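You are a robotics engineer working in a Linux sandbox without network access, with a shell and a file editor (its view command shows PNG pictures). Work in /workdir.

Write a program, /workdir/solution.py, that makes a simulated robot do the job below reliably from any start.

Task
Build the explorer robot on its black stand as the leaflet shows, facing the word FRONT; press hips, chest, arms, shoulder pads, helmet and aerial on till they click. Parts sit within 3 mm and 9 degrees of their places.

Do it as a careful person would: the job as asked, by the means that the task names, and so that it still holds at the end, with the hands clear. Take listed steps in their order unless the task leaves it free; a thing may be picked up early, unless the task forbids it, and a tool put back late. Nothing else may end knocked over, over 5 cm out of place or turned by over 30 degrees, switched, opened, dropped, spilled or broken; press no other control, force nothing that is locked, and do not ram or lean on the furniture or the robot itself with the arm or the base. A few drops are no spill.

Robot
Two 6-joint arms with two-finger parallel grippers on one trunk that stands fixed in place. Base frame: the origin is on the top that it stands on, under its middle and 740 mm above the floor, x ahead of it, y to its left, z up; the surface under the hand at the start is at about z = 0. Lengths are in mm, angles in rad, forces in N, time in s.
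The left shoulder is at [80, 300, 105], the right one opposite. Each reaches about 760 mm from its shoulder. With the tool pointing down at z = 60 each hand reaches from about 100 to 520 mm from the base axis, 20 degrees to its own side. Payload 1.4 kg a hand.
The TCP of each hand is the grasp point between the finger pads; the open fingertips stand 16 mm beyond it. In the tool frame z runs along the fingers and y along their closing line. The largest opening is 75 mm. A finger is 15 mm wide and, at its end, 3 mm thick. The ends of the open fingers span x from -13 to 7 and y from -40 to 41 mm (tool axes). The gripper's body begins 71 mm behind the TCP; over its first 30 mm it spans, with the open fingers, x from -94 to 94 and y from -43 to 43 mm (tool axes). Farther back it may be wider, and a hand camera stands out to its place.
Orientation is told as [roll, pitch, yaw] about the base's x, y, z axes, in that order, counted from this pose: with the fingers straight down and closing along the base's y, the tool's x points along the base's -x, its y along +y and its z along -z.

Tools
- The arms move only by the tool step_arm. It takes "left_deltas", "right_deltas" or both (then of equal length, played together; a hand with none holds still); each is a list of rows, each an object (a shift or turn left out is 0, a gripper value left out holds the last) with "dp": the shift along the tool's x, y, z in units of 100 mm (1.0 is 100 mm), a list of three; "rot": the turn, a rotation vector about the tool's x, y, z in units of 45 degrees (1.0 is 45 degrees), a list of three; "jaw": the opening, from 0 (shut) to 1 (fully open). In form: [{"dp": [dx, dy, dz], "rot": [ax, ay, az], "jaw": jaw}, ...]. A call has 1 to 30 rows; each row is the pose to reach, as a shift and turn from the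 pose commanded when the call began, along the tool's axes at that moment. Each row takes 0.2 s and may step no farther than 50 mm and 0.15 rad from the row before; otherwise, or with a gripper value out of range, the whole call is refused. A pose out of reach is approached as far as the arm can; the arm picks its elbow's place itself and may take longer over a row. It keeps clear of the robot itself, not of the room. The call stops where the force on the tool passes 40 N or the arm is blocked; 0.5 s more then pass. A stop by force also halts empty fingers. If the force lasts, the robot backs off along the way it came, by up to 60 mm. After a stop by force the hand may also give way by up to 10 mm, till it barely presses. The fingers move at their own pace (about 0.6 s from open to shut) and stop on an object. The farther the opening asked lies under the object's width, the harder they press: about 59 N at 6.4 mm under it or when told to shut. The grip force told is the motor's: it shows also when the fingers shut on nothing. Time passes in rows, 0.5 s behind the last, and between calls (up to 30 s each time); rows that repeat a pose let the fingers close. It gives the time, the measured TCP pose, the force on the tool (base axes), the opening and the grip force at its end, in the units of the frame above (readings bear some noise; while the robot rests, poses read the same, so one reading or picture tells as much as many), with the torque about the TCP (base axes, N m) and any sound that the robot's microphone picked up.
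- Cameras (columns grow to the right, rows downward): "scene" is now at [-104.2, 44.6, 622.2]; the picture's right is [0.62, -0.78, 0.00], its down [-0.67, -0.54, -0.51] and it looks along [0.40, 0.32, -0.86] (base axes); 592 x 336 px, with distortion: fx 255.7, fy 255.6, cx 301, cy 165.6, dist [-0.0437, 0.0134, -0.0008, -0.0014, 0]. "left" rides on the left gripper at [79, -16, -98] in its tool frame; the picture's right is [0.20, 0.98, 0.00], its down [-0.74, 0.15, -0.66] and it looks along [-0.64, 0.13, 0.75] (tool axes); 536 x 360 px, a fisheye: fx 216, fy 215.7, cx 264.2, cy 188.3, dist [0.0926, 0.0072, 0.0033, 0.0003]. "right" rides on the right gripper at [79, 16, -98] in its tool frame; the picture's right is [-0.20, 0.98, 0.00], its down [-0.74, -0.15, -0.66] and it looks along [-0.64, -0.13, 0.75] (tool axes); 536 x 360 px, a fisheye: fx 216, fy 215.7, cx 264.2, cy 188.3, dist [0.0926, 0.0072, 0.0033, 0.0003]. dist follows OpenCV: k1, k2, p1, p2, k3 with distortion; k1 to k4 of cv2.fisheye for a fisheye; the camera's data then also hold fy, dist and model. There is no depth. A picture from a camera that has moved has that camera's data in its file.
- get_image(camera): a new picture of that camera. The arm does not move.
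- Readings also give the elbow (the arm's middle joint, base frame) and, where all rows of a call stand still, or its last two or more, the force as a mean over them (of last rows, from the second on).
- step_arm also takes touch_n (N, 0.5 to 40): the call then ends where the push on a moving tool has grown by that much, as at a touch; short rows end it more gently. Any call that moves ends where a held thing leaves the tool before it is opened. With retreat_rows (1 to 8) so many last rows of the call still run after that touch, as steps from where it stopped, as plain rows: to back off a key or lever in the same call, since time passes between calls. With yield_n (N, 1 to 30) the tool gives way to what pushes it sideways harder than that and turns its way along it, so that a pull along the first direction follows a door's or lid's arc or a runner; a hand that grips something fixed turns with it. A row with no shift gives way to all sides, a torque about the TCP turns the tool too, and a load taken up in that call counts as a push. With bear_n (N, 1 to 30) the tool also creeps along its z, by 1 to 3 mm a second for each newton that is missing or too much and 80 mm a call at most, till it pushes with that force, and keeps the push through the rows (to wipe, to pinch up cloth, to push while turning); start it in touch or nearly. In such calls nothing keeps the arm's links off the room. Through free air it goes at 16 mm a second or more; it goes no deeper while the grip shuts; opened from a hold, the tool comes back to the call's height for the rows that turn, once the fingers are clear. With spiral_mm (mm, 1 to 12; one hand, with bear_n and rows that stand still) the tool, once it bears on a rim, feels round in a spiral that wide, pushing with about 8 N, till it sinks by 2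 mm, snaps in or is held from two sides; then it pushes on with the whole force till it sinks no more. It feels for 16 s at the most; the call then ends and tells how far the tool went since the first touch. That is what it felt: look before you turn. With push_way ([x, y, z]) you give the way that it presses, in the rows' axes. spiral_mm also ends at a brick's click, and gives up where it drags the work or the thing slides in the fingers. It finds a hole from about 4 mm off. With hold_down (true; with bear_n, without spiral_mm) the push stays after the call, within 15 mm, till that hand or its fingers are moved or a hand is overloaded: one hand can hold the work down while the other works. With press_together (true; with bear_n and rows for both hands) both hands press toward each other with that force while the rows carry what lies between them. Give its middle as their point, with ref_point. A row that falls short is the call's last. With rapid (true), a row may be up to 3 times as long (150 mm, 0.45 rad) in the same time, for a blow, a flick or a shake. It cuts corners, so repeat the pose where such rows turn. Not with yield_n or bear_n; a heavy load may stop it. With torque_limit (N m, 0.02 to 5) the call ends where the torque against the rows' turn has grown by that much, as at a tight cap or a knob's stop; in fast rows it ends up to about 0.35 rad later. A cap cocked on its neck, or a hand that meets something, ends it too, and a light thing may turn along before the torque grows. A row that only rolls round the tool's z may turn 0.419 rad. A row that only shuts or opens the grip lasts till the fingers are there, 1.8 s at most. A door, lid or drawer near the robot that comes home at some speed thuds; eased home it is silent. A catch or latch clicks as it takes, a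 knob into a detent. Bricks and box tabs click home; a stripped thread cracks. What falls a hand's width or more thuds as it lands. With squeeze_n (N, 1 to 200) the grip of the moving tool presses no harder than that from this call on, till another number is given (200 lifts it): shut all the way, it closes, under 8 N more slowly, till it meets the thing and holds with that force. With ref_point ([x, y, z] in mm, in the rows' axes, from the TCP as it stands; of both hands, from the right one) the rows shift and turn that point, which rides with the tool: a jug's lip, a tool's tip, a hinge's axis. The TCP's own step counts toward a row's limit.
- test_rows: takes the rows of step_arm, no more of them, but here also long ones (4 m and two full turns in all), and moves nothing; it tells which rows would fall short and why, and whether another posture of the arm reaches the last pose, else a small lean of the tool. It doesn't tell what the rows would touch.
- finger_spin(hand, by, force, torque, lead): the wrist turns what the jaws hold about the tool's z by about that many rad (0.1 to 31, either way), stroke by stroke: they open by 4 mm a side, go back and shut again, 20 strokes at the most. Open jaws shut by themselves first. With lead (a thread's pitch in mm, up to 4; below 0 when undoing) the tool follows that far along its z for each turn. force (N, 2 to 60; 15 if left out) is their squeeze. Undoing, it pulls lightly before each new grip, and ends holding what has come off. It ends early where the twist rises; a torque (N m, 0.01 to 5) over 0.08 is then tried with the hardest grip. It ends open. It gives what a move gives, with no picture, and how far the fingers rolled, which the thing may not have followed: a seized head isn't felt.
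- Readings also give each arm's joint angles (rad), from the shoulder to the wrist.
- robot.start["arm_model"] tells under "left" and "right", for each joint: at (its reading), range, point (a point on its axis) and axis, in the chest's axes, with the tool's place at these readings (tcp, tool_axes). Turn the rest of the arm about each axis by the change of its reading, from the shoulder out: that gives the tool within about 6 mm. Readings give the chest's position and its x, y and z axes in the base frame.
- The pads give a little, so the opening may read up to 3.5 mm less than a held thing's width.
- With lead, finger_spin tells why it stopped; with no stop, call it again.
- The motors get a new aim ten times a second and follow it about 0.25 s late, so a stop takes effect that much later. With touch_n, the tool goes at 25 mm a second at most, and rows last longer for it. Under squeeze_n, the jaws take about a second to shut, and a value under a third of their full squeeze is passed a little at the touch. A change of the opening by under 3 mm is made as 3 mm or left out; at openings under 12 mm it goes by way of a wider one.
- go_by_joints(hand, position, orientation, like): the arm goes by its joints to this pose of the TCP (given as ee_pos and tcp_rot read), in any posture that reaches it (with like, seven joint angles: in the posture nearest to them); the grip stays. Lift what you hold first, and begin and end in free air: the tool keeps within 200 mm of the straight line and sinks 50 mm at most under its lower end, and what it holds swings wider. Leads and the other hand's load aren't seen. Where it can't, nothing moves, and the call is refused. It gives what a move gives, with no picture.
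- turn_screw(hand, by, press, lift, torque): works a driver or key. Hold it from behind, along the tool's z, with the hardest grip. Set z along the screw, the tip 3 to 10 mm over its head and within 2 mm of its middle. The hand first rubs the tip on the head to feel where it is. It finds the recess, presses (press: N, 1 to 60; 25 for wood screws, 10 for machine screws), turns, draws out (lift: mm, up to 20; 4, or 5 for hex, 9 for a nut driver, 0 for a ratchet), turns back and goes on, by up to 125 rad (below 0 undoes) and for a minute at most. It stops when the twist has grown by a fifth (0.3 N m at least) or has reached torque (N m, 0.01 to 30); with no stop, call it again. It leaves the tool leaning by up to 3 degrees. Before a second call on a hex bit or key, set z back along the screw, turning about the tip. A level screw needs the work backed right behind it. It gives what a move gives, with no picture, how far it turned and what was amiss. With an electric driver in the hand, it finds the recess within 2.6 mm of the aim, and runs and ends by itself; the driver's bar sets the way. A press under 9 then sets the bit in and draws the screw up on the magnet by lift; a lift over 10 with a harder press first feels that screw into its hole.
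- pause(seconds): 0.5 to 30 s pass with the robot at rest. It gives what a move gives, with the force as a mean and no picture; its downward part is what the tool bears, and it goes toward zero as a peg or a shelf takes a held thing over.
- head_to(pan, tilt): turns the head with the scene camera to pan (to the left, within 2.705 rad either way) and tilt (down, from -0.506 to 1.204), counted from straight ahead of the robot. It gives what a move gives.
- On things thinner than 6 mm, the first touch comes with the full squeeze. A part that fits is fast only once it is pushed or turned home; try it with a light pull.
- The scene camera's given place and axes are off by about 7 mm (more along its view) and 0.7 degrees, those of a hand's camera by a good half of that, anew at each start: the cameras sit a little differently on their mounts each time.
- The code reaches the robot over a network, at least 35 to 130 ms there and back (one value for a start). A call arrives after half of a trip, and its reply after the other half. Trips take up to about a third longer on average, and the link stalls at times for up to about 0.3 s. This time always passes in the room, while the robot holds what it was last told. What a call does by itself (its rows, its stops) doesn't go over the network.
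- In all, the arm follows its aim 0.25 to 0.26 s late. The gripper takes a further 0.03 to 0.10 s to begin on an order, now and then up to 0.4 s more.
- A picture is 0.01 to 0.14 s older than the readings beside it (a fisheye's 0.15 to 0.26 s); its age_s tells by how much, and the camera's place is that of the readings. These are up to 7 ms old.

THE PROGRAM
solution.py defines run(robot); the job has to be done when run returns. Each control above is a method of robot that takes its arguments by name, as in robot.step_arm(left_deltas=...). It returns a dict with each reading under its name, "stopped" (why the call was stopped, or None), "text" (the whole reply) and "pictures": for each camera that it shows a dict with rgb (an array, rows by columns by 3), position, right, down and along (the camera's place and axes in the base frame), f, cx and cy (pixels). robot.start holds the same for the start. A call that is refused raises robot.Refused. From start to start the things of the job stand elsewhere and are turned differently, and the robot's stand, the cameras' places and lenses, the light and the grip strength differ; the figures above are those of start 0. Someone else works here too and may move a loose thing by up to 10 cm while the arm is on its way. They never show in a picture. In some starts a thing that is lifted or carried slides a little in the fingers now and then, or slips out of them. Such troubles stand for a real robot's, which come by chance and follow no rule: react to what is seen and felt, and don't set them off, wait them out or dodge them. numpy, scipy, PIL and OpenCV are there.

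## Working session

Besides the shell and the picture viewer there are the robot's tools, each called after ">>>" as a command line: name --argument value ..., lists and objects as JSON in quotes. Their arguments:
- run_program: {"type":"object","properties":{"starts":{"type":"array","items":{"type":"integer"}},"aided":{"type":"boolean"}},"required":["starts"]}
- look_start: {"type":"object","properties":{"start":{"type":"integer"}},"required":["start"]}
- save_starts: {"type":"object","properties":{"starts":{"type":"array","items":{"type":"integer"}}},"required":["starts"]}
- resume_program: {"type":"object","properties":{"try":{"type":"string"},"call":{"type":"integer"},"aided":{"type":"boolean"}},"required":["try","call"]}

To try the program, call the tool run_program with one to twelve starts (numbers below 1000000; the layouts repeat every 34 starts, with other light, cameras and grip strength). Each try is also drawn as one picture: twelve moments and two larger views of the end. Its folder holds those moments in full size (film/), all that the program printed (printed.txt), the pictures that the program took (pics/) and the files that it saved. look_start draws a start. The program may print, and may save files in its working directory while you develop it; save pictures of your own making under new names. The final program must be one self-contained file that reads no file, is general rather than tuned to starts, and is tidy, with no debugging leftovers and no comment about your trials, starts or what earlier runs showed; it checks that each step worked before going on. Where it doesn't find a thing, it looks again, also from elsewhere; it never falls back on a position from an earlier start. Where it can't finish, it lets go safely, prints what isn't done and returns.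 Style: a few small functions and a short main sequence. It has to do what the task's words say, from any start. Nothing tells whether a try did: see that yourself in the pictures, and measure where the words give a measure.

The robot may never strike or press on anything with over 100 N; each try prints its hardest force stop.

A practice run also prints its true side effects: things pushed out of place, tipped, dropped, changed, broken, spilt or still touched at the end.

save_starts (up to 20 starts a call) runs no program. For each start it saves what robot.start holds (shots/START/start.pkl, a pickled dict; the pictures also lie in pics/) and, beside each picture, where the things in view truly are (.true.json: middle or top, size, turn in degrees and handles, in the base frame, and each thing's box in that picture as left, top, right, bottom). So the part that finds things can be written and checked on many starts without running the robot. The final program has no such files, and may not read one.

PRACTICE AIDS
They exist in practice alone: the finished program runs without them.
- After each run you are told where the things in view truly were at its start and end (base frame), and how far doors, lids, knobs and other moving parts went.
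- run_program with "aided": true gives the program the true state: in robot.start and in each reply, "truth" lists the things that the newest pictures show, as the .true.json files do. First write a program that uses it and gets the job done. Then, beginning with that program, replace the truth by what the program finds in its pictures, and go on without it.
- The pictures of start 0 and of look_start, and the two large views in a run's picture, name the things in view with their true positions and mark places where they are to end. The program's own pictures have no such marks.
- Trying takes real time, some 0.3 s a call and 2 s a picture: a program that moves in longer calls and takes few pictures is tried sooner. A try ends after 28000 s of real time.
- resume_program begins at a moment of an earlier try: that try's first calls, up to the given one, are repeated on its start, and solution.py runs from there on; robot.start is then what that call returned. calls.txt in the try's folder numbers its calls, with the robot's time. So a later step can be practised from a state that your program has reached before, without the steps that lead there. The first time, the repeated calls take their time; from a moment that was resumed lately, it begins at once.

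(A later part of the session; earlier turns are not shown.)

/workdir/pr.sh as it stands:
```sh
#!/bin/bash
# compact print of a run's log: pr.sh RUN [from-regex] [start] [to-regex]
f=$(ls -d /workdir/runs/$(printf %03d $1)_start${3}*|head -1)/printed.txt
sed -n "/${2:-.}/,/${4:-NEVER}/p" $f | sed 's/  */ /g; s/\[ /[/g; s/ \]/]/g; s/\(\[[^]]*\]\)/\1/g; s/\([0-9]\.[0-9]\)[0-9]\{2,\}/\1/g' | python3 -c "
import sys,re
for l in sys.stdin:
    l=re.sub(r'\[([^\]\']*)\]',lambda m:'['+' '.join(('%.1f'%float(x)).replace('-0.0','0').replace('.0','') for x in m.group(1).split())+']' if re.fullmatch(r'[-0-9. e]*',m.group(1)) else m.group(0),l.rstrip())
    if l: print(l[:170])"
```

```bash
cd /workdir && ./pr.sh 66 9 47 11 | cut -c1-220; ./pr.sh 66 9 68 11 | cut -c1-220
```

```text
 plan 6.1 w 28 lean 32.0
 seen boot 0.19 [-0.2 -0.4 0 0 0 -0.1]
 short [0 -0.2 -0.1]
 gripped -1.2 share 0.34 in hand [-0.8 0.2 0.7 -0.3 0.1 -0.3]
 H 0.35 163.1
 S 0.25 250.1 [-0.3 0 -0.1 -0.2] at [-0.9 -1.2 19.9] rot [-0.4 0 0.6]
 H 0.38 158.9
 S 0.28 262.0 [-0.2 0 0 0] at [2.6 -3.3 3.8] rot [-0.5 -0.2 -0.1]
 engaged [-0.9 -0.1 -8.2] [0.1 -0.3 -16.2] [-1.3 -0.5 -0.2]
 H 0.37 162.6
 S 0.29 278.7 [0 0 0 0] at [0.3 -0.1 -15.7] rot [-2.3 -2.2 -0.2]
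 down [0.1 -0.2 69] [1.1 1.4 0.9] rot [-0.2 -0.1 -0.2]
 down [0.3 -0.1 47.4] [0.3 -0.1 1.3] rot [0 0.1 0.1]
 mounted 0.36 [0 -0.1 0.3 0 -0.1 0.8]
1 boot (call 44) wall 96 cpu 40
 plan 6.2 w 28 lean 32.0
 gone? boot 2173.83
 other rest -0.02 0 None
 seen boot -0.02 [2.2 -9.3 0 0 0 -170]
step 2: the boot or a part near it is not where it was
 gone? boot 2582.93
 gone? boot 2970.73
found 23 missing [] [('boot', 397.0, 367.0, [-0.0, 0.0, 1.0])]
 plan 5.9 w 28 lean 32.0
 seen boot 0.25 [0 -0.3 0 0 0 0.2]
 short [-0.5 -0.4 -1.4]
 short [-0.2 -1.4 -0.6]
 gripped -1.2 share 0.34 in hand [0 0.3 0.5 -0.5 -0.2 -0.4]
 H 0.35 163.1
 S 0.26 239.6 [-0.2 0.1 0 -0.3] at [-0.4 0.1 20.4] rot [-0.2 0.2 0.4]
 H 0.36 159.6
 S 0.23 257.8 [-0.2 0 0 -0.5] at [3.1 -1.7 4.5] rot [-0.6 -0.4 0.3]
 engaged [-0.1 1.3 -6.8] [0.8 1.1 -15.6] [-1.4 -0.4 0.3]
 H 0.38 159.6
 S 0.25 288.9 [0 -0.1 0 0.5] at [0.1 0.1 -15.3] rot [-3.1 -2.2 -0.1]
 down [-0.7 -0.8 69.5] [2.2 0 -0.2] rot [-0.3 0.2 0]
 down [-0.6 -0.2 49.9] [0.2 -0.9 0.3] rot [-0.2 0.1 -0.2]
 mounted 0.38 [0.1 0.1 0.1 0 0 1.1]
2 shin (call 93) wall 176 cpu 67
 plan 3.4 w 28 lean 32.0
 seen shin 0.17 [0.4 -0.5 0 0 0 0.1]
 short [0.1 -0.5 -0.3]
 gripped -0.9 share 0.2 in hand [-0.2 0 0.7 -0.1 -0.1 -0.5]
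 H 0.27 190.7
 S 0.28 226.4 [0 0.2 0 0.2] at [1.6 -0.7 19.7] rot [-0.5 -0.1 0]
 H 0.26 189.7
 S 0.25 237.9 [-0.1 0.1 0 0] at [2.9 -3.1 3.6] rot [-0.6 -0.2 0]
 engaged [0.6 2.1 -6.8] [1.4 1.6 -16.4] [-1.7 -0.6 -0.2]
 H 0.26 189.7
 S 0.3 251.2 [0 -0.1 0 -0.1] at [0.4 0.6 -16.1] rot [-2.3 -2.3 0.1]
 down [-0.7 -0.2 52.5] [1.5 -0.5 0.3] rot [-0.4 -0.3 -0.1]
 down [-0.6 0 34] [1.9 0.2 0] rot [-0.1 0.2 -0.1]
 mounted 0.43 [0 -0.2 0.8 0.1 -0.1 -3.4]
3 shin (call 111) wall 203 cpu 72
 seen shin 0.26 [-0.2 -1 0 0 0 -0.5]
 short [-0.3 -0.6 -0.1]
 gripped -0.9 share 0.24 in hand [-0.6 0.2 0.4 -0.6 -0.1 -0.6]
 H 0.28 184.8
 S 0.31 199.0 [-0.1 0 0 -0.3] at [-0.6 -1.3 19.1] rot [-0.2 -0.3 0.4]
 H 0.3 184.1
 S 0.29 212.1 [-0.1 0 0 -0.2] at [1.1 -3.4 5] rot [-0.4 -0.2 0.4]
 engaged [-1.1 1.3 -6.5] [-0.6 0.8 -14.8] [-1.9 -0.4 -0.6]
 H 0.28 184.1
 S 0.28 237.9 [0.1 -0.1 0.1 0.4] at [0.1 0.7 -14.6] rot [-2.3 -2.7 -0.3]
 down [0.3 0.9 54.4] [1.7 0 0] rot [0.2 -0.1 0]
 down [-0.3 0.7 34.7] [0.6 0.5 0.2] rot [0.4 0.1 0.1]
 mounted 0.44 [0.1 0 0.8 -0.1 0.1 0.7]
4 thigh (call 129) wall 231 cpu 78
 plan 0.8 w 26 lean 28.0
 seen thigh 0.19 [-0.3 -0.1 0 0 0 -0.3]
 short [-0.3 -2.1 -0.1]
 short [-0.6 -1.4 0.5]
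 gripped -1.2 share 0.23 in hand [-0.4 0.1 -0.2 -0.3 -0.1 0.3]
 H 0.36 113.8
 S 0.32 149.9 [0.2 0.1 0 0] at [0.9 -0.5 19.7] rot [-0.2 0.1 -0.1]
 H 0.34 113.8
 engaged [-0.1 0.7 -8.2] [0.3 0.3 -16.6] [-1.4 -0.8 0.1]
 H 0.34 110.3
 S 0.34 168.0 [-0.1 -0.1 0 -0.1] at [0.3 -0.2 -16.1] rot [-2.4 -2.3 -0.1]
 down [0.3 -0.2 0.3] [2.3 -0.1 1.7] rot [-0.1 -0.1 -0.2]
 mounted 0.25 [0.1 -0.1 0.1 0 0 1.4]
 plan 0.8 w 26 lean 28.0
 seen thigh 0.28 [-0.2 -0.3 0 0 0 -1.2]
 short [-1.5 -3.7 -2]
 short [0.2 -2.2 -0.8]
 gripped -1.2 share 0.33 in hand [-1.1 0.4 0.2 -0.8 0.3 0.8]
 H 0.37 113.8
 S 0.32 142.3 [0 0 0 -0.3] at [0.1 -0.9 20] rot [-0.1 -0.1 0.2]
 H 0.37 112.8
 S 0.31 151.9 [0 0 0 0] at [1.7 -3.3 4.9] rot [-0.5 -0.2 -0.2]
 engaged [-0.5 1 -5.8] [-0.8 0.2 -14.9] [-1.2 0 0.4]
 H 0.33 109.3
 S 0.28 172.4 [0 -0.2 0 0.4] at [0 0.1 -15.1] rot [-2.9 -2.5 -0.7]
 plan 1.1 w 31.6 lean 28.0
 seen hips 0.24 [0.1 0 0 0 0 -0.4]
 short [1.5 -0.2 1.1]
 short [0.6 -0.2 1]
 gripped -0.5 share 0.29 in hand [-0.2 -0.1 -1.1 -0.1 -0.2 -0.1]
 H 0.34 161.6
 S 0.31 90.3 [-0.1 0.1 0 0] at [0.5 -1.1 21.2] rot [-0.2 -0.4 -0.2]
 H 0.31 161.9
 S 0.35 90.8 [-0.1 0.1 0 -0.1] at [2.3 -2.6 3.9] rot [-0.4 -0.6 0]
 engaged [-1.1 0 -7.1] [-1.4 -0.4 -9.9] [-1.3 0.5 1.2]
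 S 0.34 89.8 [0 0 0 -0.2] at [-0.5 0.2 -9.5] rot [-2.1 -1.3 0.2]
 down [0.5 0.7 1.6] [1.8 -0.2 2.8] rot [0.5 0.2 0.1]
 press 28 [1.1 -1 20.7] 1 0
 mounted 0.46 [0.2 -0.1 0.3 -0.1 0.1 0.2]
7 waist (call 190) wall 317 cpu 95
 plan 5.7 w 34 lean 28.0
 seen waist 0.2 [-0.5 -0.2 0 0 0 0.8]
 short [0.1 -0.7 -0.8]
 gripped -1.3 share 0.33 in hand [0.2 0 1.3 -0.1 0.1 -0.8]
 H 0.31 110.9
 S 0.38 153.6 [0.2 0 0 0] at [-0.8 -0.9 19.9] rot [-0.1 -0.1 0]
 H 0.34 110.9
 S 0.39 141.3 [0.1 0 0 0.1] at [1.1 -3 4.8] rot [-0.2 -0.2 0.1]
 engaged [-1.3 0.3 -6.3] [-1.7 -0.8 -15] [-0.9 -0.6 -0.4]
 H 0.36 110.9
 down [1.1 0.4 0.8] [1.1 -0.4 0.8] rot [0 -0.4 -0.1]
 mounted 0.42 [0 -0.1 -0.1 0.1 0 -0.2]
8 chest (call 208) wall 343 cpu 101
 plan 1.7 w 38 lean 40.0
 other rest 0.16 0.16 [0 0 1]
 seen chest 0.16 [-0.4 0.2 0 0 0 0.2]
 short [-3.2 -0.6 -3.9]
 short [-3.1 0.1 -3.2]
 gripped -0.8 share 0.3 in hand [3.9 0.1 1.1 -2.1 0.5 -1.5]
 H 0.31 286.7
 S 0.35 107.6 [-0.2 -0.2 -0.1 0.5] at [-0.3 -2.1 15.7] rot [-1.1 -1 0.1]
 engaged [-1.5 -0.2 -6.7] [-1.9 -0.8 -11.3] [-1.9 0.2 0.8]
 H 0.31 286.7
 S 0.4 88.1 [0.2 0.1 0.1 -0.1] at [0 0.1 -10.8] rot [-2.8 -1.5 0]
 down [0.8 0.3 1.7] [0.9 -0.5 1.5] rot [0.1 0 0]
 press 37 [1.3 -0.7 26] 2 0
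 mounted 0.38 [0.1 -0.2 0.1 0.2 0 0.3]
9 right arm (call 237) wall 379 cpu 104
found 23 missing [] [('helmet', 699.0, 478.0, [0.0, 0.0, 1.0])]
found 23 missing [] [('aerial', 783.0, 372.0, [-0.0, -0.0, 1.0])]
 crept [-0.3 -0.6 -1]
 pinch aerial 5.84 tilt -0.67 tip z 19.16 3.9 3.4 by 126.0 miss [1.2 -0.3 0.5]
 carried 3.4 23.3 [0.4 0 1.9]
found 23 missing [] [('aerial', 662.0, 355.0, [-0.0, -0.0, 1.0])]
 plan 5.7 w 16 lean 40.0
 seen aerial 0.26 [-0.4 1.4 0 0 0 0.6]
 short [-1 2.1 -1.2]
 short [0.9 2.2 3.2]
step 10: the grip on the aerial is wrong
found 23 missing [] []
 plan 9.1 w 16 lean 40.0
 seen aerial 0.22 [-0.7 1.3 0 0 0 1.4]
 short [-1.8 1.6 -2.4]
 short [-1 1.6 -0.4]
 gripped -0.8 share 0.27 in hand [-1.9 0.3 1.6 -0.1 -0.1 -0.9]
 H 0.3 65.8
 seen aerial 0.31 [1.1 0.5 0 0 0 0.1]
 seen right arm 0.25 [0.1 0.2 0 0 0 0.2]
 short [-4.3 1.2 -1.2]
 short [0.5 1.1 -0.1]
 gripped -0.8 share 0.4 in hand [-2 -0.6 0.9 1 -0.1 -0.1]
 H 0.34 203.1
 S 0.3 285.0 [-0.7 -0.3 0 -0.6] at [-1.9 -0.3 18.3] rot [-0.1 3 0.1]
 engaged [-0.8 -0.7 -4.9] [-1.3 -1.7 -9.9] [-2.1 0.3 0.5]
 H 0.36 49.6
 S 0.26 397.5 [-0.4 0 0.2 0] at [-0.4 -0.7 -9.1] rot [-2.7 1.4 0.2]
 down [0.1 -0.1 1.8] [2.2 0 2.1] rot [-0.1 0.5 -0.1]
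 mounted 0.25 [0 0 1.3 0.1 0.1 -0.1]
 poke 1.37 -0.77 [-0.6 -0.1 5.1]
 poke [-0.7 -1.3 2.1]
 press 19 [3.1 5.7 16.5] 3 0
10 left arm (call 339) wall 546 cpu 161
found 23 missing [] [('helmet', 699.0, 478.0, [-0.0, -0.0, 1.0])]
 plan 4.2 w 18 lean 12.0
 seen left arm 0.26 [-0.2 -0.3 0 0 0 0.3]
 short [-1.3 -0.5 -0.6]
 gripped -0.5 share 0.34 in hand [-1 -0.5 0.8 -0.4 0 -0.8]
 SLID 0.12 0.19 210.6 227.7 [-9.4 -2.5 -14 -2.7 9.6 0.1]
 H 0.19 210.6
 laid 4.2 [9.6 4.9 -8.1 -1.9 6 0.9] [-192.7 -53.6 0]
 drawn [-191.2 -52.9 -4.1 -2.2 7.6 0.7]
 H 0.21 227.4
found 23 missing [] [('helmet', 527.0, 432.0, [-0.0, 0.0, 1.0])]
 plan -0.0 w 32 lean 32.0
 seen helmet 0.23 [0.2 -0.1 0 0 0 0.1]
 short [0.9 -1.2 0.2]
 gripped -0.3 share 0.28 in hand [0.2 -0.2 0.1 -0.4 -0.1 -0.7]
 H 0.21 118.4
 plan 1.9 w 35 lean 28.0
 seen left arm 0.17 [4.2 2 0 0 0 -0.2]
 short [0 -1.7 -0.8]
 short [0.3 -1.8 0.6]
 gripped -1.6 share 0.21 in hand [-0.4 0.1 0.1 -1.3 0.2 -1.3]
 H 0.21 193.8
 other rest 0.16 0.17 [0 0 1]
 seen left arm 0.16 [0.4 1.5 0 0 0 -1.7]
 plan 7.4 w 18 lean 40.0
 seen left arm 0.25 [-0.4 -0.2 0 0 0 -0.1]
 short [0.1 -1.4 -1.9]
 short [0 -1.8 0.3]
 gripped -0.7 share 0.25 in hand [-1.5 0.7 1.5 -0.3 -0.2 0.3]
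 H 0.29 248.0
 S 0.39 93.6 [0.3 0.3 0.4 0.2] at [2.9 0.3 19.3] rot [-0.3 -3.6 -0.5]
 H 0.34 250.9
 S 0.36 105.0 [0.1 0 0.1 0.8] at [2.4 -3.1 5.3] rot [-0.4 -3.8 0]
 engaged [-0.9 0.4 -1.2] [0.1 -0.3 -8.6] [-1.5 0 0.3]
 H 0.36 241.5
 S 0.34 98.1 [0 0.1 0.1 0.2] at [0.2 -0.5 -8.1] rot [-4 -4.3 0.2]
 down [0.3 -0.3 1.7] [1.1 -0.5 2.5] rot [0.2 -0.2 0.2]
 mounted 0.32 [0.3 0 2.2 -0.1 -0.2 1.2]
 poke 4.13 -0.72 [0.8 -0.5 4]
 poke [-0.1 -1.2 1.9]
 press 28 [-7.8 -4.6 21.7] 4 0
11 shoulder pad (call 434) wall 708 cpu 211
 seen shoulder pad 0.29 [-0.4 0.3 0 0 0 -0.2]
 short [-3.2 -1 -2.2]
 short [0.6 -2.8 0.6]
 gripped -0.8 share 0.28 in hand [-0.4 0.4 -0.4 -1.7 0.8 -1]
 H 0.34 67.7
 S 0.35 291.2 [0.1 -0.2 0 -1.2] at [3.2 1.5 18.6] rot [-0.3 -0.8 -0.6]
 H 0.36 67.7
 S 0.32 317.7 [0 -0.1 0.1 0.1] at [2.4 -1.4 4.2] rot [-0.5 -0.7 -0.2]
 down [-0.2 -0.2 2.1] [1.8 0 1.6] rot [-0.2 -0.1 0.1]
 press 24 [5.9 5.1 18.9] 5 0
 mounted 0.51 [0.1 0 0.2 0 0 -1]
12 shoulder pad (call 460) wall 748 cpu 220
 plan 28.3 w 20 lean -36.0
 seen shoulder pad 0.41 [-0.3 -0.1 0 0 0 -0.3]
 short [-0.1 1.9 -0.9]
 short [0.2 0.7 0.3]
 gripped -1.0 share 0.36 in hand [0.4 -0.1 0.4 -0.1 -0.4 0.6]
 H 0.36 52.7
 seen shoulder pad 0.32 [1.3 1 0 0 0 2.2]
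 plan 6.0 w 28 lean 36.0
 seen shoulder pad 0.33 [0.4 0.2 0 0 0 0.6]
 short [-1.3 0.2 -2.2]
 short [-1.1 0.5 -1.8]
 gripped -0.9 share 0.31 in hand [-2.4 0.1 1.3 0.1 -0.9 -0.8]
 S 0.3 166.9 [0.1 0.1 0.1 0.5] at [-1.2 -1.9 16.7] rot [-0.2 -0.3 0.1]
 H 0.37 72.5
 S 0.26 145.0 [0 0.1 0 0.7] at [0.7 -2.2 5.4] rot [-0.4 -0.3 0.2]
 engaged [-1.4 -0.7 -4.7] [-1.4 -1.6 -9.1] [-1.6 0.5 1.1]
 H 0.26 68.5
 S 0.31 114.8 [0 0.2 0.1 -0.1] at [-0.6 -0.6 -8.7] rot [-3.9 -1.5 0.3]
 press 24 [-5.4 -5.6 19.9] 6 0
 mounted 0.35 [0.1 0 0.6 -0.1 0 0]
13 backpack (call 501) wall 831 cpu 259
 plan 5.7 w 59 lean 28.0
 seen backpack 0.38 [-0.1 -0.1 0 0 0 0]
 short [-0.1 1.5 -2.1]
 short [-0.2 1.1 -0.1]
 gripped -0.9 share 0.43 in hand [0.6 0 0.1 0 0 -0.6]
 H 0.35 190.0
 S 0.26 276.7 [0 0.1 0 -0.6] at [0.1 -1.2 17.6] rot [-0.8 -0.6 -0.1]
 S 0.25 289.6 [0.3 -0.2 0.1 -0.1] at [0.9 -3.2 4.8] rot [-0.4 -0.1 -0.1]
 engaged [-0.4 -0.2 -7.2] [-0.2 -0.8 -11.7] [-1.2 0.3 1.2]
 H 0.15 39.0
 S 0.27 331.1 [0.1 -0.1 0.1 -0.1] at [0.1 -0.6 -11.7] rot [-2.6 -2.2 -0.2]
 gripped -1.3 share 0.27 in hand [0.7 0.1 0.8 1 -0.2 1.1]
 H 0.33 78.1
 S 0.44 63.0 [-0.5 0.4 -0.7 0.5] at [0.5 0.3 22.9] rot [-0.3 0.3 -0.1]
 H 0.25 77.1
 S 0.49 40.0 [0 0 0 0.1] at [1 -2.3 4.1] rot [-0.4 0 0]
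 engaged [0 1 -7.3] [1.3 0 -16.1] [-1.9 0.1 -0.7]
 H 0.2 45.9
 WHOLE 0.3 35.0 [0.8 -0.5 1.3 -0.8]
 S 0.26 1029.1 [0.1 -0.1 0 -0.1] at [0.3 -0.4 -15.8] rot [-3.1 -2.6 0]
 down [-0.3 -1.1 0.3] [1.8 -0.2 1.4] rot [-0.2 0 -0.2]
 mounted 0.4 [0.1 0.1 -0.4 0 0 -0.2]
15 tank (call 540) wall 886 cpu 272
 plan 1.6 w 16 lean 28.0
 seen tank 0.28 [-0.4 0.1 0 0 0 -10.9]
 short [-1.6 -0.7 -1.8]
 short [-1.2 -1.4 0.9]
 gripped -1.2 share 0.2 in hand [-0.6 0.6 0.3 0.6 0.1 3.3]
 H 0.29 76.9
 S 0.43 41.6 [-0.1 0 0 0.4] at [1.7 1.3 21.6] rot [-0.1 -0.1 -0.5]
 H 0.19 76.9
 WHOLE 0.3 17.0 [0 0 0 0]
 S 0.27 920.5 [-0.1 0.1 0 -0.1] at [0.5 -1.9 4.8] rot [-0.3 -0.2 0.1]
 engaged [-0.6 1.6 -7.5] [0.1 0.6 -15.7] [-2.1 0.5 0.1]
 H 0.16 43.9
 WHOLE 0.26 7.0 [0 0 0 0.1]
 S 0.26 1034.3 [-0.1 0.2 0.1 0.1] at [0 0.5 -15.3] rot [-3.4 -2.8 -0.2]
 down [-0.4 -1.3 0.6] [1.3 -0.5 2.9] rot [-0.4 -0.3 0.2]
 mounted 0.43 [0.1 0.2 -0.5 -0.1 0.1 0]
16 helmet (call 561) wall 916 cpu 279
 plan 2.1 w 32 lean 32.0
 seen helmet 0.2 [-0.2 0.5 0 0 0 0.4]
 short [-0.1 -0.6 -1.6]
 short [0 -0.8 -0.6]
 gripped -0.7 share 0.22 in hand [0.5 0 1.4 0.7 0 1.1]
 H 0.3 134.9
 S 0.3 201.0 [0 -0.3 0.1 0.1] at [0.5 0.1 18.4] rot [-0.1 -0.1 0]
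 H 0.33 134.9
 S 0.26 196.0 [-0.1 -0.4 0.1 0.1] at [1.9 -1.8 5.3] rot [-0.3 -0.4 0]
 engaged [-0.9 0.4 -1.6] [-0.3 -1.3 -8] [-2.6 0.6 0.4]
 H 0.33 134.9
 S 0.31 175.9 [0.1 0.4 0 -0.1] at [0.1 -0.7 -7.6] rot [-2.6 -2.4 0.1]
 down [-0.6 -0.9 1.8] [0.5 -0.2 2.9] rot [0 -0.1 0.2]
 press 24 [0.4 -2.1 19.1] 7 0
 mounted 0.37 [-0.1 0 0 0 -0.1 2.3]
17 aerial (call 585) wall 944 cpu 282
 plan 8.5 w 16 lean 44.0
 seen aerial 0.3 [0.5 0.1 0 0 0 -0.2]
 short [-1 -1.3 -1.3]
 short [0.4 -0.5 0.5]
 gripped -0.7 share 0.27 in hand [-0.9 0.5 -0.2 -1 -0.1 -0.1]
step 18: stopped in row 14 (left hand): the held thing left the tool; the commanded pose is now the measured one
found 23 missing [] [('aerial', 516.0, 648.0, [-0.0, 1.0, -0.0])]
found 23 missing [] [('aerial', 516.0, 648.0, [0.0, 1.0, 0.0])]
 crept [2 0.5 0.8]
 pinch aerial 3.95 tilt 0.0 tip z 7.04 14.1 13.8 by 126.0 miss [1.6 0.9 1.7]
 pinch aerial 3.86 tilt 0.0 tip z 4.53 14.6 15.5 by 126.0 miss [0.5 1.7 -0.8]
 carried 15.1 14.6 [0.8 -0.9 0.5]
found 23 missing [] [('aerial', 308.0, 502.0, [0.0, 1.0, 0.0])]
 plan 27.4 w 47.8 lean -13.84
 seen aerial 0.26 [0.1 -0.2 0.1 0.2 0.6 0.6]
 short [-3 2.4 -0.5]
 short [-0.1 1.5 0.7]
 gripped -1.2 share 0.34 in hand [1.3 0.4 0.4 -0.5 -1.9 0.1]
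 H 0.33 107.0
 S 0.24 151.6 [-0.2 -0.3 0 1.3] at [-2.5 -2.8 14.1] rot [-0.6 -0.4 0.8]
 S 0.2 151.9 [0.1 0 0 -0.2] at [0.3 -3.5 5.5] rot [-0.3 0 0.4]
 engaged [-0.3 1.7 -5.8] [-0.6 0.2 -6.3] [-1.3 0.7 0.7]
 H 0.35 97.0
 S 0.2 133.4 [0.1 0.1 0.1 -0.8] at [-0.5 0.3 -6.3] rot [-0.9 -2.6 -0.7]
 down [0.5 -0.8 2] [2.5 -0.1 0.8] rot [0.2 0.1 -0.4]
 press 19 [1.9 0.6 14.6] 8 0
 mounted 0.41 [0.1 0.2 0.5 -0.2 0.2 -0.4]
18 lantern (call 687) wall 1083 cpu 332
 plan -0.3 w 22 lean 28.68
 seen lantern 0.28 [0.2 0.5 0.1 0.2 -0.4 1.3]
 rod 0.43 [0.3 0.1 -0.3 0.6 -0.1 -2.2] [0 -0.1 0] [0 0 1]
 short [-0.5 -0.2 0.3]
 gripped -1.3 share 0.35 in hand [0.2 -1.1 -0.2 -2.1 0.2 -6.6]
 H 0.34 88.1
 S 0.32 152.7 [-0.3 0 -0.1 -1.7] at [1.8 -0.9 18.6] rot [-0.4 -0.1 -0.1]
 S 0.28 141.6 [-0.1 -0.1 0 -0.2] at [2.2 -2.3 4.6] rot [-0.2 -0.3 0.1]
 engaged [0.1 0.8 -6.9] [0.3 -0.6 -14.9] [-0.7 0.5 0.6]
 H 0.28 88.1
 S 0.29 152.8 [0 -0.1 0 0.1] at [0.3 -0.8 -14.7] rot [-3.8 -2.5 0.2]
 down [0.2 -0.7 0.6] [0.5 0 0.9] rot [0.1 0 0.1]
19 flag (call 706) wall 1108 cpu 336
 plan 4.0 w 8 lean 31.47
 seen flag 0.14 [0.8 0.5 0 0.1 0.1 0.6]
 rod 0.28 [-1.2 -0.6 0 -0.3 0.6 -0.1] [0 0 0] [0 -0.1 1]
 short [0.9 1.4 0.8]
 short [0.9 1.4 0.6]
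 gripped -1.3 share 0.16 in hand [-1 0.1 0 11.9 1 20.9]
 S 0.44 108.8 [0.1 -0.1 0 -1.4] at [2.5 0 19.9] rot [-0.3 -0.2 -0.1]
 H 0.23 101.9
 S 0.4 101.7 [0 0.1 0 -0.4] at [2.8 -2.2 4] rot [-0.3 -0.3 0.2]
 engaged [1.2 0.4 -8.7] [1.9 0.1 -17] [-1.5 0.3 -0.5]
 H 0.23 80.2
 S 0.38 93.9 [0.1 -0.1 0 0.1] at [1 -0.9 -16.5] rot [-2.8 -2.5 0.1]
 mounted 0.2 [0 0 -1.9 0.2 0.2 -0.1]
 faces 3 -2.48
the explorer robot is built
 short [-0.3 -2 0.2]
 short [-0.5 -1.5 -0.1]
 gripped -1.4 share 0.36 in hand [-1.8 -0.1 0.5 0 0.5 -0.1]
 H 0.38 149.3
 S 0.25 240.0 [-0.3 0 -0.1 -0.3] at [-2 -0.8 18.3] rot [-0.4 -0.2 0.2]
 H 0.34 145.5
 S 0.28 256.2 [-0.2 0 0 -0.2] at [1.1 -3.6 4.9] rot [-0.6 -0.3 0.5]
 engaged [-0.2 0.7 -6.5] [-0.8 -0.6 -16.1] [-1.3 -0.5 -1.2]
 down [1 0.3 68.4] [2 0.2 0.3] rot [-0.2 -0.6 -0.1]
 down [1.1 -0.1 49.1] [0.8 0.1 0.8] rot [0.2 0.1 -0.3]
 mounted 0.35 [-0.2 -0.2 0.3 0 -0.1 0.5]
1 boot (call 45) wall 98 cpu 40
 plan 7.2 w 28 lean 20.0
 seen boot 0.25 [0 -0.1 0 0 0 -0.1]
 short [0 -0.9 -0.9]
 gripped -1.4 share 0.37 in hand [-0.6 -0.1 1 0 -0.2 0]
 H 0.38 148.6
 S 0.25 249.0 [0.1 -0.2 0.1 0.1] at [-2 -0.7 20.2] rot [0 -0.1 0.1]
 S 0.28 252.5 [0 -0.2 0 0.2] at [0.8 -4.3 3.9] rot [-0.6 -0.5 0.1]
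 engaged [-0.4 -0.1 -6.7] [-0.2 -1 -14.8] [-0.9 -0.8 0.9]
 H 0.42 145.8
 S 0.25 253.1 [0 -0.1 0 0] at [0.2 -0.4 -14.3] rot [-2.6 -2.6 -0.1]
 down [0.7 -0.5 72] [2.4 -0.7 1.2] rot [0 -0.2 -0.1]
 down [0.6 -0.8 54.8] [-0.5 0.4 0] rot [0.3 0.1 0]
 mounted 0.31 [-0.1 0 -0.5 0 -0.1 -0.4]
2 shin (call 63) wall 121 cpu 46
 plan 3.7 w 28 lean 32.0
 seen shin 0.23 [0.2 -0.7 0 0 0 -1]
 short [-0.1 -0.7 0.3]
 gripped -1.1 share 0.24 in hand [-0.2 0 -0.1 -0.4 -0.2 -0.7]
 H 0.28 173.8
 S 0.27 219.1 [0 0.3 -0.1 -0.2] at [1.7 -0.2 20.2] rot [-0.2 0.1 0.2]
 H 0.26 173.8
 S 0.24 231.8 [-0.1 0.1 0 -0.1] at [2.6 -3.1 3] rot [-0.6 -0.2 0.1]
 engaged [0.2 1.4 -6.1] [0.7 0.8 -15.4] [-0.4 0.2 0.9]
 H 0.28 173.8
 S 0.28 247.9 [0 0.1 0 0] at [0.1 0.7 -15.1] rot [-2.1 -2.2 0]
 down [0.2 0.4 53.2] [3 -0.7 -0.3] rot [-0.1 -0.2 0]
 down [-0.2 0.2 32.3] [0.4 -0.7 0.5] rot [0.3 0.3 -0.1]
 mounted 0.41 [-0.3 -0.5 0.4 -0.1 0 -0.1]
3 shin (call 81) wall 147 cpu 50
 plan 3.7 w 28 lean 32.0
 seen shin 0.3 [0 -0.5 0 0 0 -0.5]
 short [0.1 -2.2 -1.3]
 short [0 -1.9 -0.1]
 gripped -1.1 share 0.26 in hand [-1.2 -0.1 1.1 -0.7 0.2 -0.5]
 H 0.24 171.9
 S 0.33 193.7 [-0.1 0 0 -0.3] at [-0.2 -0.7 22.6] rot [-0.1 0 0.1]
 H 0.26 171.9
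 S 0.28 210.7 [-0.1 0 0 -0.4] at [2 -2.6 4.4] rot [-0.6 -0.4 0.6]
 engaged [-0.3 1.5 -6.6] [-0.3 0.5 -15] [-1.5 -0.9 -0.5]
 H 0.25 171.9
 S 0.27 238.9 [0.1 -0.1 0 0.8] at [0.1 0.3 -15] rot [-3 -2.6 -0.3]
 down [-0.1 0 52.7] [1.8 -0.7 1.3] rot [0 -0.1 -0.1]
 down [-0.2 0.1 33.9] [0.8 -0.7 0.7] rot [0.3 0.1 -0.1]
 mounted 0.41 [0 -0.1 0.6 -0.1 0 -0.4]
4 thigh (call 100) wall 173 cpu 54
 plan 0.8 w 26 lean 28.0
 seen thigh 0.27 [-0.3 -0.1 0 0 0 0]
 short [2.2 -1.1 -1]
 gripped -1.7 share 0.29 in hand [-0.8 -0.2 1.2 0 -0.4 -0.3]
 H 0.38 97.4
 S 0.32 146.5 [0.1 0.1 0 -0.1] at [1.1 0.7 20.3] rot [-0.3 0.1 0.2]
 H 0.4 97.4
 S 0.37 153.5 [0 0 0 -0.1] at [2.2 -3.3 3.6] rot [-0.6 -0.5 0.1]
 engaged [0.5 1.8 -7.5] [0.6 0.5 -16.6] [0.4 -0.1 -0.3]
 H 0.36 93.9
 S 0.31 175.6 [0 -0.1 0 0.2] at [0.3 0.1 -16.1] rot [-2.4 -2.6 -0.1]
 mounted 0.33 [-0.1 -0.2 0.1 0.1 -0.1 0.9]
5 thigh (call 118) wall 201 cpu 59
 short [0.8 -1.4 -0.4]
 gripped -1.0 share 0.4 in hand [-0.5 0.2 0.7 -1.3 0.2 -0.4]
 H 0.35 101.0
 S 0.35 149.1 [0 0 0 -0.3] at [-1.6 -1 16.8] rot [-0.4 -0.1 0.6]
 H 0.35 100.0
 S 0.33 153.5 [0 -0.1 0 0] at [1.4 -2.8 5.2] rot [-0.5 -0.1 0]
 engaged [-0.9 0.8 -5.9] [-1.2 -0.6 -15.3] [-1.2 0 -1.3]
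 H 0.34 96.5
 S 0.28 171.8 [0 -0.1 0 0.2] at [0.2 0.1 -15.4] rot [-3 -2.5 -0.3]
 down [0.8 0.7 0.3] [2 0.7 0.9] rot [-0.1 -0.1 -0.1]
 mounted 0.33 [0 -0.1 0.2 0 0 0.6]
6 hips (call 136) wall 228 cpu 63
found 23 missing [] [('helmet', 777.0, 485.0, [-0.0, 0.0, 1.0])]
 plan 1.2 w 31.6 lean 28.0
 seen hips 0.16 [0 0 0 0 0 0]
 short [-0.2 0.8 0.8]
 gripped -0.6 share 0.27 in hand [-1 -0.5 -0.5 0.2 0.2 0.2]
 H 0.37 140.2
 S 0.35 90.3 [-0.1 0 0 -0.1] at [-1.2 -0.1 20.8] rot [-0.3 -0.3 0]
 H 0.37 140.2
 S 0.39 88.8 [0 0 0 0.1] at [0.9 -3.2 2.1] rot [-0.6 -0.5 0.1]
 S 0.4 94.6 [0 0 0 -0.1] at [-0.5 0.5 -9.8] rot [-1.7 -1.5 0.1]
 down [0.4 0.7 1.4] [1.1 -1.4 0.6] rot [0.6 -0.1 0.1]
 press 28 [-1.5 -0.2 20.7] 1 0
 mounted 0.37 [0.2 -0.3 0.4 0 0.1 0.8]
7 waist (call 163) wall 281 cpu 79
found 23 missing [] [('helmet', 777.0, 485.0, [0.0, 0.0, 1.0])]
 plan 9.8 w 18 lean 20.0
 seen left arm 0.21 [-0.2 -0.2 0 0 0 0.1]
 laid 9.8 [0.1 -0.2 0 0.1 0.3 -0.4] [-105.9 -56.4 0]
 drawn [-106.7 -53.5 -5.3 0.3 0.8 -0.2]
 H 0.29 204.6
found 23 missing [] [('helmet', 682.0, 434.0, [-0.0, 0.0, 1.0])]
 plan 5.5 w 26 lean 32.0
 seen waist 0.21 [0.2 0 0 0 0 0.4]
 short [0.2 1.1 1]
 gripped -1.4 share 0.37 in hand [-0.9 -0.4 -0.3 0.8 -0.2 1.1]
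 H 0.38 90.8
 S 0.44 137.2 [0.1 -0.2 0 -0.2] at [-0.2 -2.4 18.3] rot [-0.2 -0.6 -0.2]
 H 0.38 90.8
 S 0.43 122.7 [0.1 -0.1 0 -0.1] at [1 -3.6 3.2] rot [-0.5 -0.6 0.1]
 H 0.3 90.8
 S 0.49 105.7 [0.2 0.1 0 0] at [-0.7 -0.2 -12.6] rot [-2.9 -2 0.1]
 down [0 -0.1 0.2] [1.7 -0.6 1.4] rot [0.4 0.1 0.2]
 mounted 0.41 [-0.1 0.2 0.4 -0.1 0 2.1]
8 chest (call 218) wall 376 cpu 105
 plan 1.3 w 38 lean 36.0
 other rest 0.14 0.14 [0 0 1]
 seen chest 0.14 [-0.4 -0.1 0 0 0 0.2]
 short [0 0.9 -0.8]
 gripped -0.9 share 0.29 in hand [0.7 -0.3 0.9 -0.6 -0.1 -0.5]
 H 0.32 287.8
 S 0.35 98.2 [-0.1 -0.3 0 0.1] at [-0.1 -3.9 15.7] rot [-0.9 -0.8 -0.2]
 H 0.29 287.1
 S 0.42 87.9 [0 -0.1 0 -0.5] at [2.3 -3.9 1.4] rot [-0.8 -1 -0.1]
 engaged [-0.6 -0.1 -2.8] [0.6 -0.7 -10.1] [-0.9 -0.1 0.3]
 H 0.32 287.1
 S 0.43 79.9 [-0.2 0.1 0 -0.2] at [0.5 -0.2 -9.5] rot [-2.6 -1.7 -0.2]
 down [0.9 0.1 1.4] [0.3 -0.9 2] rot [0.4 -0.1 0.1]
 press 28 [-0.5 1.7 20.4] 2 0
 mounted 0.34 [0 0.2 0 0 0 0.2]
9 right arm (call 243) wall 408 cpu 108
 plan 3.2 w 32 lean 40.0
 other rest 0.13 0.13 [0 0 1]
 seen helmet 0.13 [0.5 0.2 0 0 0 -1.4]
 short [-0.5 0.9 1.3]
 short [1.8 2.1 1.9]
 gripped -0.3 share 0.23 in hand [-0.7 -0.6 -1.3 0.7 0.2 0.4]
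 H 0.22 105.2
 other rest 0.15 0.15 [0 0 1]
 seen helmet 0.15 [-0.1 2.2 0 0 0 1.4]
found 23 missing [] [('aerial', 774.0, 302.0, [-0.0, -0.0, 1.0])]
 crept [-0.7 -1.3 0]
 pinch aerial 9.17 tilt -0.69 tip z 18.18 5.4 5.4 by 126.0 miss [-1.6 -1.6 -4.3]
 carried 5.4 16.2 [2.2 0.1 -4.7]
found 23 missing [] [('aerial', 659.0, 317.0, [-0.0, 0.0, 1.0])]
 plan 4.7 w 16 lean 40.0
 seen aerial 0.22 [-0.1 1.5 0 0 0 0.5]
 short [1 3.1 2.5]
 short [-3.4 1.4 -2.9]
 gripped -0.6 share 0.27 in hand [-3.7 -0.1 -1 0.9 0.2 -0.5]
 H 0.32 66.7
 seen aerial 0.23 [-1.6 1 0 0 0 0.1]
 plan 4.2 w 18 lean 32.0
 seen right arm 0.19 [0.2 0.5 0 0 0 0.3]
 short [-0.5 2.9 2.1]
 short [-2.3 0.7 1]
 gripped -1.0 share 0.22 in hand [-0.3 0.2 -1.5 0.5 0.1 0.4]
 H 0.28 209.8
 S 0.31 271.7 [-0.3 -0.1 0 -0.4] at [-1.1 -3.1 17.9] rot [-0.1 3 -0.2]
 H 0.31 157.4
 S 0.27 338.1 [0.3 -0.3 0.1 0] at [0.2 -4 2.7] rot [-0.8 2.9 0.1]
 engaged [-1.6 -1.8 -7.5] [-1.4 -2.2 -12.8] [-1.7 0 1.7]
 H 0.21 65.2
 S 0.29 373.1 [-0.3 0.1 0 0.1] at [-1.1 -1.3 -12.4] rot [-2.7 1.4 0]
 down [-0.9 -1.1 0.5] [1.7 -0.5 2] rot [-0.1 0.5 0]
 mounted 0.29 [0.1 0 -0.8 -0.2 -0.1 -0.9]
 press 24 [3.2 5.8 19.8] 3 0
10 left arm (call 324) wall 520 cpu 131
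 plan 1.9 w 35 lean 28.0
 other rest 0.1 0.09 [0 0 1]
 seen left arm 0.1 [-1.6 -2.2 0 0 0 1.9]
 short [-0.5 -1.5 0.8]
 gripped -1.7 share 0.28 in hand [-0.1 0.4 -1.1 0.1 -0.1 -0.1]
 H 0.33 253.2
 seen left arm 0.19 [0.5 -1.5 0 0 0 -0.9]
 plan 7.2 w 18 lean 40.0
 other rest 0.07 0.07 [0 0 1]
 seen left arm 0.07 [0.5 0.9 0 0 0 1.6]
 short [1.8 3.9 5]
 short [0.5 2.1 3.3]
 gripped -0.7 share 0.2 in hand [-1.8 1.4 -2 -2.6 0.7 -3.4]
 H 0.2 233.4
 S 0.3 85.0 [-0.1 0.2 0.1 -0.1] at [2.8 -0.9 19.9] rot [-0.4 -3.9 -0.8]
 H 0.2 235.4
 S 0.33 72.7 [0 0 0 0.5] at [2.8 -4.3 3] rot [-0.7 -4 -0.2]
 engaged [-3 1.1 -0.4] [-4.5 1 -0.7] [-1.4 -0.7 3.6]
 H 0.25 227.4
 S 0.39 74.7 [0 0.1 0.1 0.2] at [1.9 -4.1 5.5] rot [-0.4 -3.6 -0.1]
 engaged [-3 1.7 -0.5] [-5 1.1 -0.7] [-1.1 -0.1 3.4]
 H 0.26 223.2
 S 0.31 82.6 [0 0.1 0 0.5] at [-0.3 -0.4 4.1] rot [-0.6 -3.4 0]
 engaged [-2.9 5.6 -0.8] [-5 4.8 -1.5] [-2.1 -0.8 3.7]
 H 0.25 228.8
 S 0.3 80.3 [0 0.1 0 -0.5] at [1.1 -2.2 3.7] rot [-0.5 -3.4 0.1]
 engaged [-1.8 1.4 -0.7] [-5 1.3 -1.2] [-2.3 -0.4 3.9]
 H 0.25 228.8
 S 0.34 78.7 [0 0 0 0] at [2.8 -1.7 4.9] rot [-0.5 -3.7 -0.3]
 engaged [-2.9 2.6 -0.9] [-4.7 2.3 -1.6] [-2.3 -0.3 2.9]
 H 0.25 228.8
 S 0.36 74.3 [0 0 0 0] at [2.7 -5.2 4.2] rot [-0.7 -3.5 -0.1]
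 engaged [-0.8 -1.6 -0.6] [-4.8 -2.1 -4.9] [-1.5 0.3 1.1]
 H 0.25 228.8
 S 0.34 91.6 [0 0 0 -0.2] at [-4.8 -2.5 -4.6] rot [-3.2 -2.1 0.6]
 down [-3.1 -2.2 5.1] [1.4 -0.2 0.8] rot [0.9 0.6 0.5]
 mounted 0.31 [-0.3 -0.2 0.6 0.2 0.1 -2.5]
 plan 1.5 w 38 lean 36.0
 seen chest 0.17 [0.4 -1.5 -0.3 0.5 -0.3 -2.4]
 short [4.2 0 0.4]
 short [4.1 0.1 0.3]
 gripped -0.9 share 0.28 in hand [-2.4 -0.5 1.3 -0.2 0.3 -0.8]
 press 45 [-1.1 1 33.4] 4 1
 poke 2.94 -0.72 [0 0.3 3.6]
 poke [0.1 0.8 0.2]
 gripped -1.1 share 0.3 in hand [-1.2 -0.1 1.5 -1.5 -0.1 -2.2]
 H 0.33 62.4
 S 0.31 266.1 [0.4 -1.6 -1.2 -2.4] at [1.4 0 22] rot [0.1 -0.4 -0.7]
 H 0.36 62.4
 S 0.29 284.4 [-0.4 -0.4 -0.2 -0.1] at [1.4 -2.6 0.7] rot [-0.5 -0.6 0]
 engaged [-1.6 -0.2 -5.7] [-1.9 -0.9 -9.7] [-2.7 -0.2 -0.1]
 H 0.36 51.4
 S 0.29 293.4 [0 0.2 0 -0.1] at [-1 -0.8 -9.8] rot [-1.7 -1.5 0.3]
 down [-0.3 -0.6 1.1] [2.6 -0.9 2.9] rot [0.4 0.2 0.2]
 press 28 [5.1 8.5 21.2] 6 1
 mounted 0.49 [0.1 -0.1 -0.5 0 0 -2.2]
12 shoulder pad (call 441) wall 703 cpu 149
 plan 6.8 w 28 lean 4.0
 seen shoulder pad 0.27 [0.2 0.1 0 0 0 0.6]
 short [-0.5 -0.2 0.4]
 gripped -0.8 share 0.39 in hand [0 -0.4 -0.7 0.1 0 1.1]
 H 0.39 62.6
 seen shoulder pad 0.3 [-0.6 -0.3 0 0 0 0.7]
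 plan 6.2 w 28 lean 40.0
 seen shoulder pad 0.37 [1.3 -0.1 0 0 0 0.2]
 short [1.8 -1.4 -0.3]
 short [0.9 -1.1 -0.6]
 gripped -1.1 share 0.22 in hand [0.4 0.5 0.7 -3.3 -0.1 -3.9]
 H 0.34 60.8
 S 0.27 151.7 [0 0 0 0] at [3.1 2.7 16.9] rot [-0.1 -0.6 -0.4]
 H 0.32 60.8
 S 0.33 138.9 [0 0 0 -0.2] at [2.9 -0.4 4] rot [0.1 -0.4 -0.2]
 engaged [-1.8 0.3 -4.9] [-2.1 0 -7.6] [-0.9 0.3 2.2]
 H 0.18 60.8
 S 0.34 124.9 [0 0 -0.1 0.9] at [-2.5 -0.8 -7.3] rot [-3.3 0.1 0.3]
 down [-2.2 -0.4 0.6] [1.4 -0.6 1.5] rot [-0.1 0.8 0.3]
 press 28 [-5.2 -4.8 21.9] 7 1
 mounted 0.37 [0.2 -0.1 -0.1 0 0 -4.2]
13 backpack (call 480) wall 761 cpu 159
 plan 4.9 w 59 lean 20.0
 seen backpack 0.38 [-0.1 -0.1 0 0 0 0.1]
 short [1.4 0.6 0.1]
 gripped -0.8 share 0.47 in hand [-0.1 -0.3 -0.2 -0.2 0.2 -0.1]
 H 0.36 192.8
 S 0.27 252.4 [0.6 1.4 -0.4 -0.3] at [0.8 -0.2 12.6] rot [-0.5 -0.3 -0.1]
 H 0.44 144.9
 S 0.27 259.3 [0.4 0.2 0 0.1] at [2.5 -2.6 2.1] rot [-0.6 -0.5 -0.1]
 engaged [0.5 -0.4 -4.5] [0.5 -1 -12.3] [0.5 0.6 1.6]
 H 0.27 71.3
 S 0.31 279.5 [-0.4 0.1 -0.1 -0.1] at [0.2 -0.7 -12.2] rot [-2.8 -1.5 0.1]
 down [0.6 -0.8 -0.4] [2.7 0.4 2.1] rot [-0.3 0.1 -0.2]
 mounted 0.5 [-0.4 -0.5 -1.6 0.1 -0.1 -0.1]
14 tank (call 498) wall 788 cpu 163
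 plan 1.8 w 16 lean 32.0
 seen tank 0.19 [-0.5 0.2 0 0 0 14.6]
 short [1.4 0.3 0.6]
 gripped -1.3 share 0.21 in hand [-0.3 -0.7 0 0.7 -0.1 1.1]
 H 0.23 69.9
 S 0.52 62.0 [-1 0 -0.8 -0.3] at [0.7 1.3 20.9] rot [0.1 0.1 -0.1]
 H 0.2 69.9
 WHOLE 0.43 36.0 [-0.3 0.2 -0.5 0.2]
 S 0.19 872.3 [-0.5 0.2 -0.2 -0.4] at [1.8 -1.9 1.2] rot [-0.4 -0.2 0.2]
 engaged [-0.5 1.9 -9.8] [-0.5 0.3 -16.3] [-2 -0.2 0.9]
 H 0.19 39.3
 WHOLE 0.22 30.0 [0.1 -0.1 0.1 0.7]
 S 0.17 998.2 [-0.1 -0.1 -0.1 -0.3] at [-0.7 0.1 -16.4] rot [-2.5 -2 0.6]
 down [-0.1 -0.6 -0.3] [1.1 -0.9 2.3] rot [-0.2 -0.1 0]
 mounted 0.34 [-0.2 -0.2 -1 0.1 -0.1 0.8]
 plan 1.1 w 16 lean 32.0
 seen tank 0.21 [-0.4 0 0 0 0 -23.4]
 short [1.6 1.2 -0.2]
 gripped -1.6 share 0.24 in hand [0.2 -0.4 0.5 -0.7 -0.1 -1.2]
 H 0.29 66.2
 WHOLE 0.38 33.0 [-0.1 0 0 -0.6]
 S 0.22 775.4 [0.1 -0.5 -0.2 -0.9] at [0 -1.6 20.8] rot [0.1 0.3 1.1]
 H 0.17 67.5
 WHOLE 0.4 7.0 [-0.1 0.7 -0.4 0]
 S 0.22 879.0 [-0.4 0.2 -0.2 -0.1] at [1 -3 2.5] rot [-0.8 -0.2 0.1]
 engaged [-0.2 2.3 -7.7] [-0.5 1.2 -15.9] [-0.6 0.2 -0.1]
 H 0.15 37.0
 WHOLE 0.29 8.0 [0 0 0 0.1]
 S 0.2 987.0 [0.4 -0.3 -0.2 -0.1] at [-0.4 0.8 -15.8] rot [-2.9 -2 0]
 down [0 -0.3 -0.3] [0.8 0.2 2.6] rot [-0.2 0 0]
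 mounted 0.43 [0 0 -0.8 0 0 0.1]
16 helmet (call 535) wall 850 cpu 181
 plan 3.2 w 32 lean 32.0
 seen helmet 0.22 [-0.5 -0.7 0 0 0 1.3]
 short [0.1 -0.9 0.1]
 gripped -0.6 share 0.26 in hand [-1 -0.5 -0.3 0.9 -0.4 1.4]
 H 0.3 125.6
 S 0.29 197.7 [-0.9 -0.8 -0.4 1.3] at [-1.4 -0.4 20.1] rot [0.1 0 0.3]
 H 0.36 125.6
 S 0.28 181.6 [-0.1 0 0 0.3] at [0.9 -3 3] rot [-0.6 -0.5 0.4]
 engaged [-1.5 1.2 -2.6] [-0.9 -0.3 -10.8] [-0.9 0.7 1.6]
 H 0.37 125.6
 S 0.32 166.0 [0 0.1 0 0.2] at [0.1 0.4 -10.8] rot [-2.2 -2.8 0.2]
 down [0.4 0.2 1] [1.7 0.7 1.9] rot [0.1 -0.3 -0.2]
 press 24 [1.3 -0.3 18.4] 8 1
 mounted 0.35 [-0.1 -0.1 -0.1 0 -0.1 1]
17 aerial (call 557) wall 882 cpu 184
 plan 8.9 w 16 lean 44.0
 seen aerial 0.2 [0.1 -0.2 0 0 0 0.1]
 short [-0.2 -1.1 -1.3]
 short [0.4 -0.8 1.5]
 gripped -0.6 share 0.27 in hand [-2.1 -0.1 -0.1 0.3 -0.2 0.9]
 H 0.32 69.8
 S 0.28 95.8 [0.1 -0.9 -1 0.2] at [3.2 -0.8 20] rot [0.3 -0.9 -0.3]
 H 0.3 69.8
 S 0.27 96.4 [-0.2 -0.1 -0.6 0] at [1.8 -2.2 2.5] rot [0.1 -0.7 0]
 engaged [-2.9 -0.1 -0.6] [-5.2 -0.5 -0.8] [-3.3 1 3]
 H 0.31 69.1
 S 0.24 107.5 [0.1 -0.2 -0.1 0.2] at [0.6 -3.1 5.8] rot [-0.2 -0.2 0.3]
 engaged [-1.4 -0.7 -3.8] [-1.4 -1 -6.5] [-2.7 0.2 0.9]
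 H 0.26 69.1
 S 0.21 82.6 [0.1 -0.1 0 0] at [-0.8 -0.2 -6.7] rot [-2.7 -1.5 0.1]
 down [-0.2 0.1 1.3] [0.8 -1.7 2.6] rot [0.6 0.3 -0.1]
 press 24 [-1.4 1 17.7] 9 1
 mounted 0.35 [0 0 0.1 0 0 1.5]
18 lantern (call 588) wall 926 cpu 188
 plan -0.3 w 22 lean 28.3
 seen lantern 0.21 [-0.2 0.1 0.1 -0.2 -0.3 -17.7]
 rod 0.32 [0.2 0.1 -0.3 0.6 0.2 4.3] [0 0 0] [0 0 1]
 short [0.2 -0.8 0.7]
 gripped -1.5 share 0.41 in hand [-0.9 0.4 -0.3 3 0.3 7.1]
 S 0.28 159.3 [-0.3 0.1 -0.1 2.8] at [-0.7 -3.2 21.6] rot [-0.3 -0.1 -0.5]
 H 0.31 72.5
 S 0.25 152.0 [-0.1 0.1 -0.1 0.2] at [1.8 -4.4 4.4] rot [-0.3 -0.5 0.3]
 engaged [-0.3 0.2 -5.6] [-0.3 -0.7 -13.6] [-1.1 -0.3 0.2]
 H 0.34 72.8
 S 0.26 154.1 [0 0.1 0 0] at [0.5 -0.5 -13.5] rot [-3.3 -2.8 0.2]
 down [1 -0.5 0.8] [0.1 -0.4 1.7] rot [0.3 -0.4 0.1]
 mounted 0.41 [0 -0.2 0 0.2 0 -0.6]
19 flag (call 607) wall 953 cpu 192
 plan 3.7 w 8 lean 30.87
 seen flag 0.12 [-1.2 0.4 0 1 0.3 1.4]
 rod 0.27 [1 0.2 -0.1 0.1 -0.5 0.1] [0 0 0] [-0.1 -0.1 1]
 short [2.2 0.6 -0.7]
 short [0.9 1.8 -0.8]
 gripped -1.3 share 0.21 in hand [2.5 -1.5 -0.6 7.3 0.5 10.2]
 turn 0.0 4
 H 0.16 106.7
 S 0.36 131.1 [-0.1 -0.9 -0.4 0.1] at [1.2 -3.2 17.3] rot [-0.6 -0.4 -0.2]
 H 0.19 97.3
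 S 0.31 127.5 [0 -0.3 0 -0.2] at [2.1 -3 2.6] rot [-0.3 -0.5 0]
 engaged [0.6 -0.8 -0.9] [-0.2 -0.2 -8.5] [-0.4 -0.5 0.5]
 H 0.18 87.1
 S 0.3 135.2 [-0.1 -0.1 0 0.3] at [-0.3 -0.1 -8.2] rot [-1.4 -1.8 -0.1]
 mounted 0.26 [-0.1 0.1 -0.3 -0.1 0 1.1]
 faces 3 -1.43
the explorer robot is built
```

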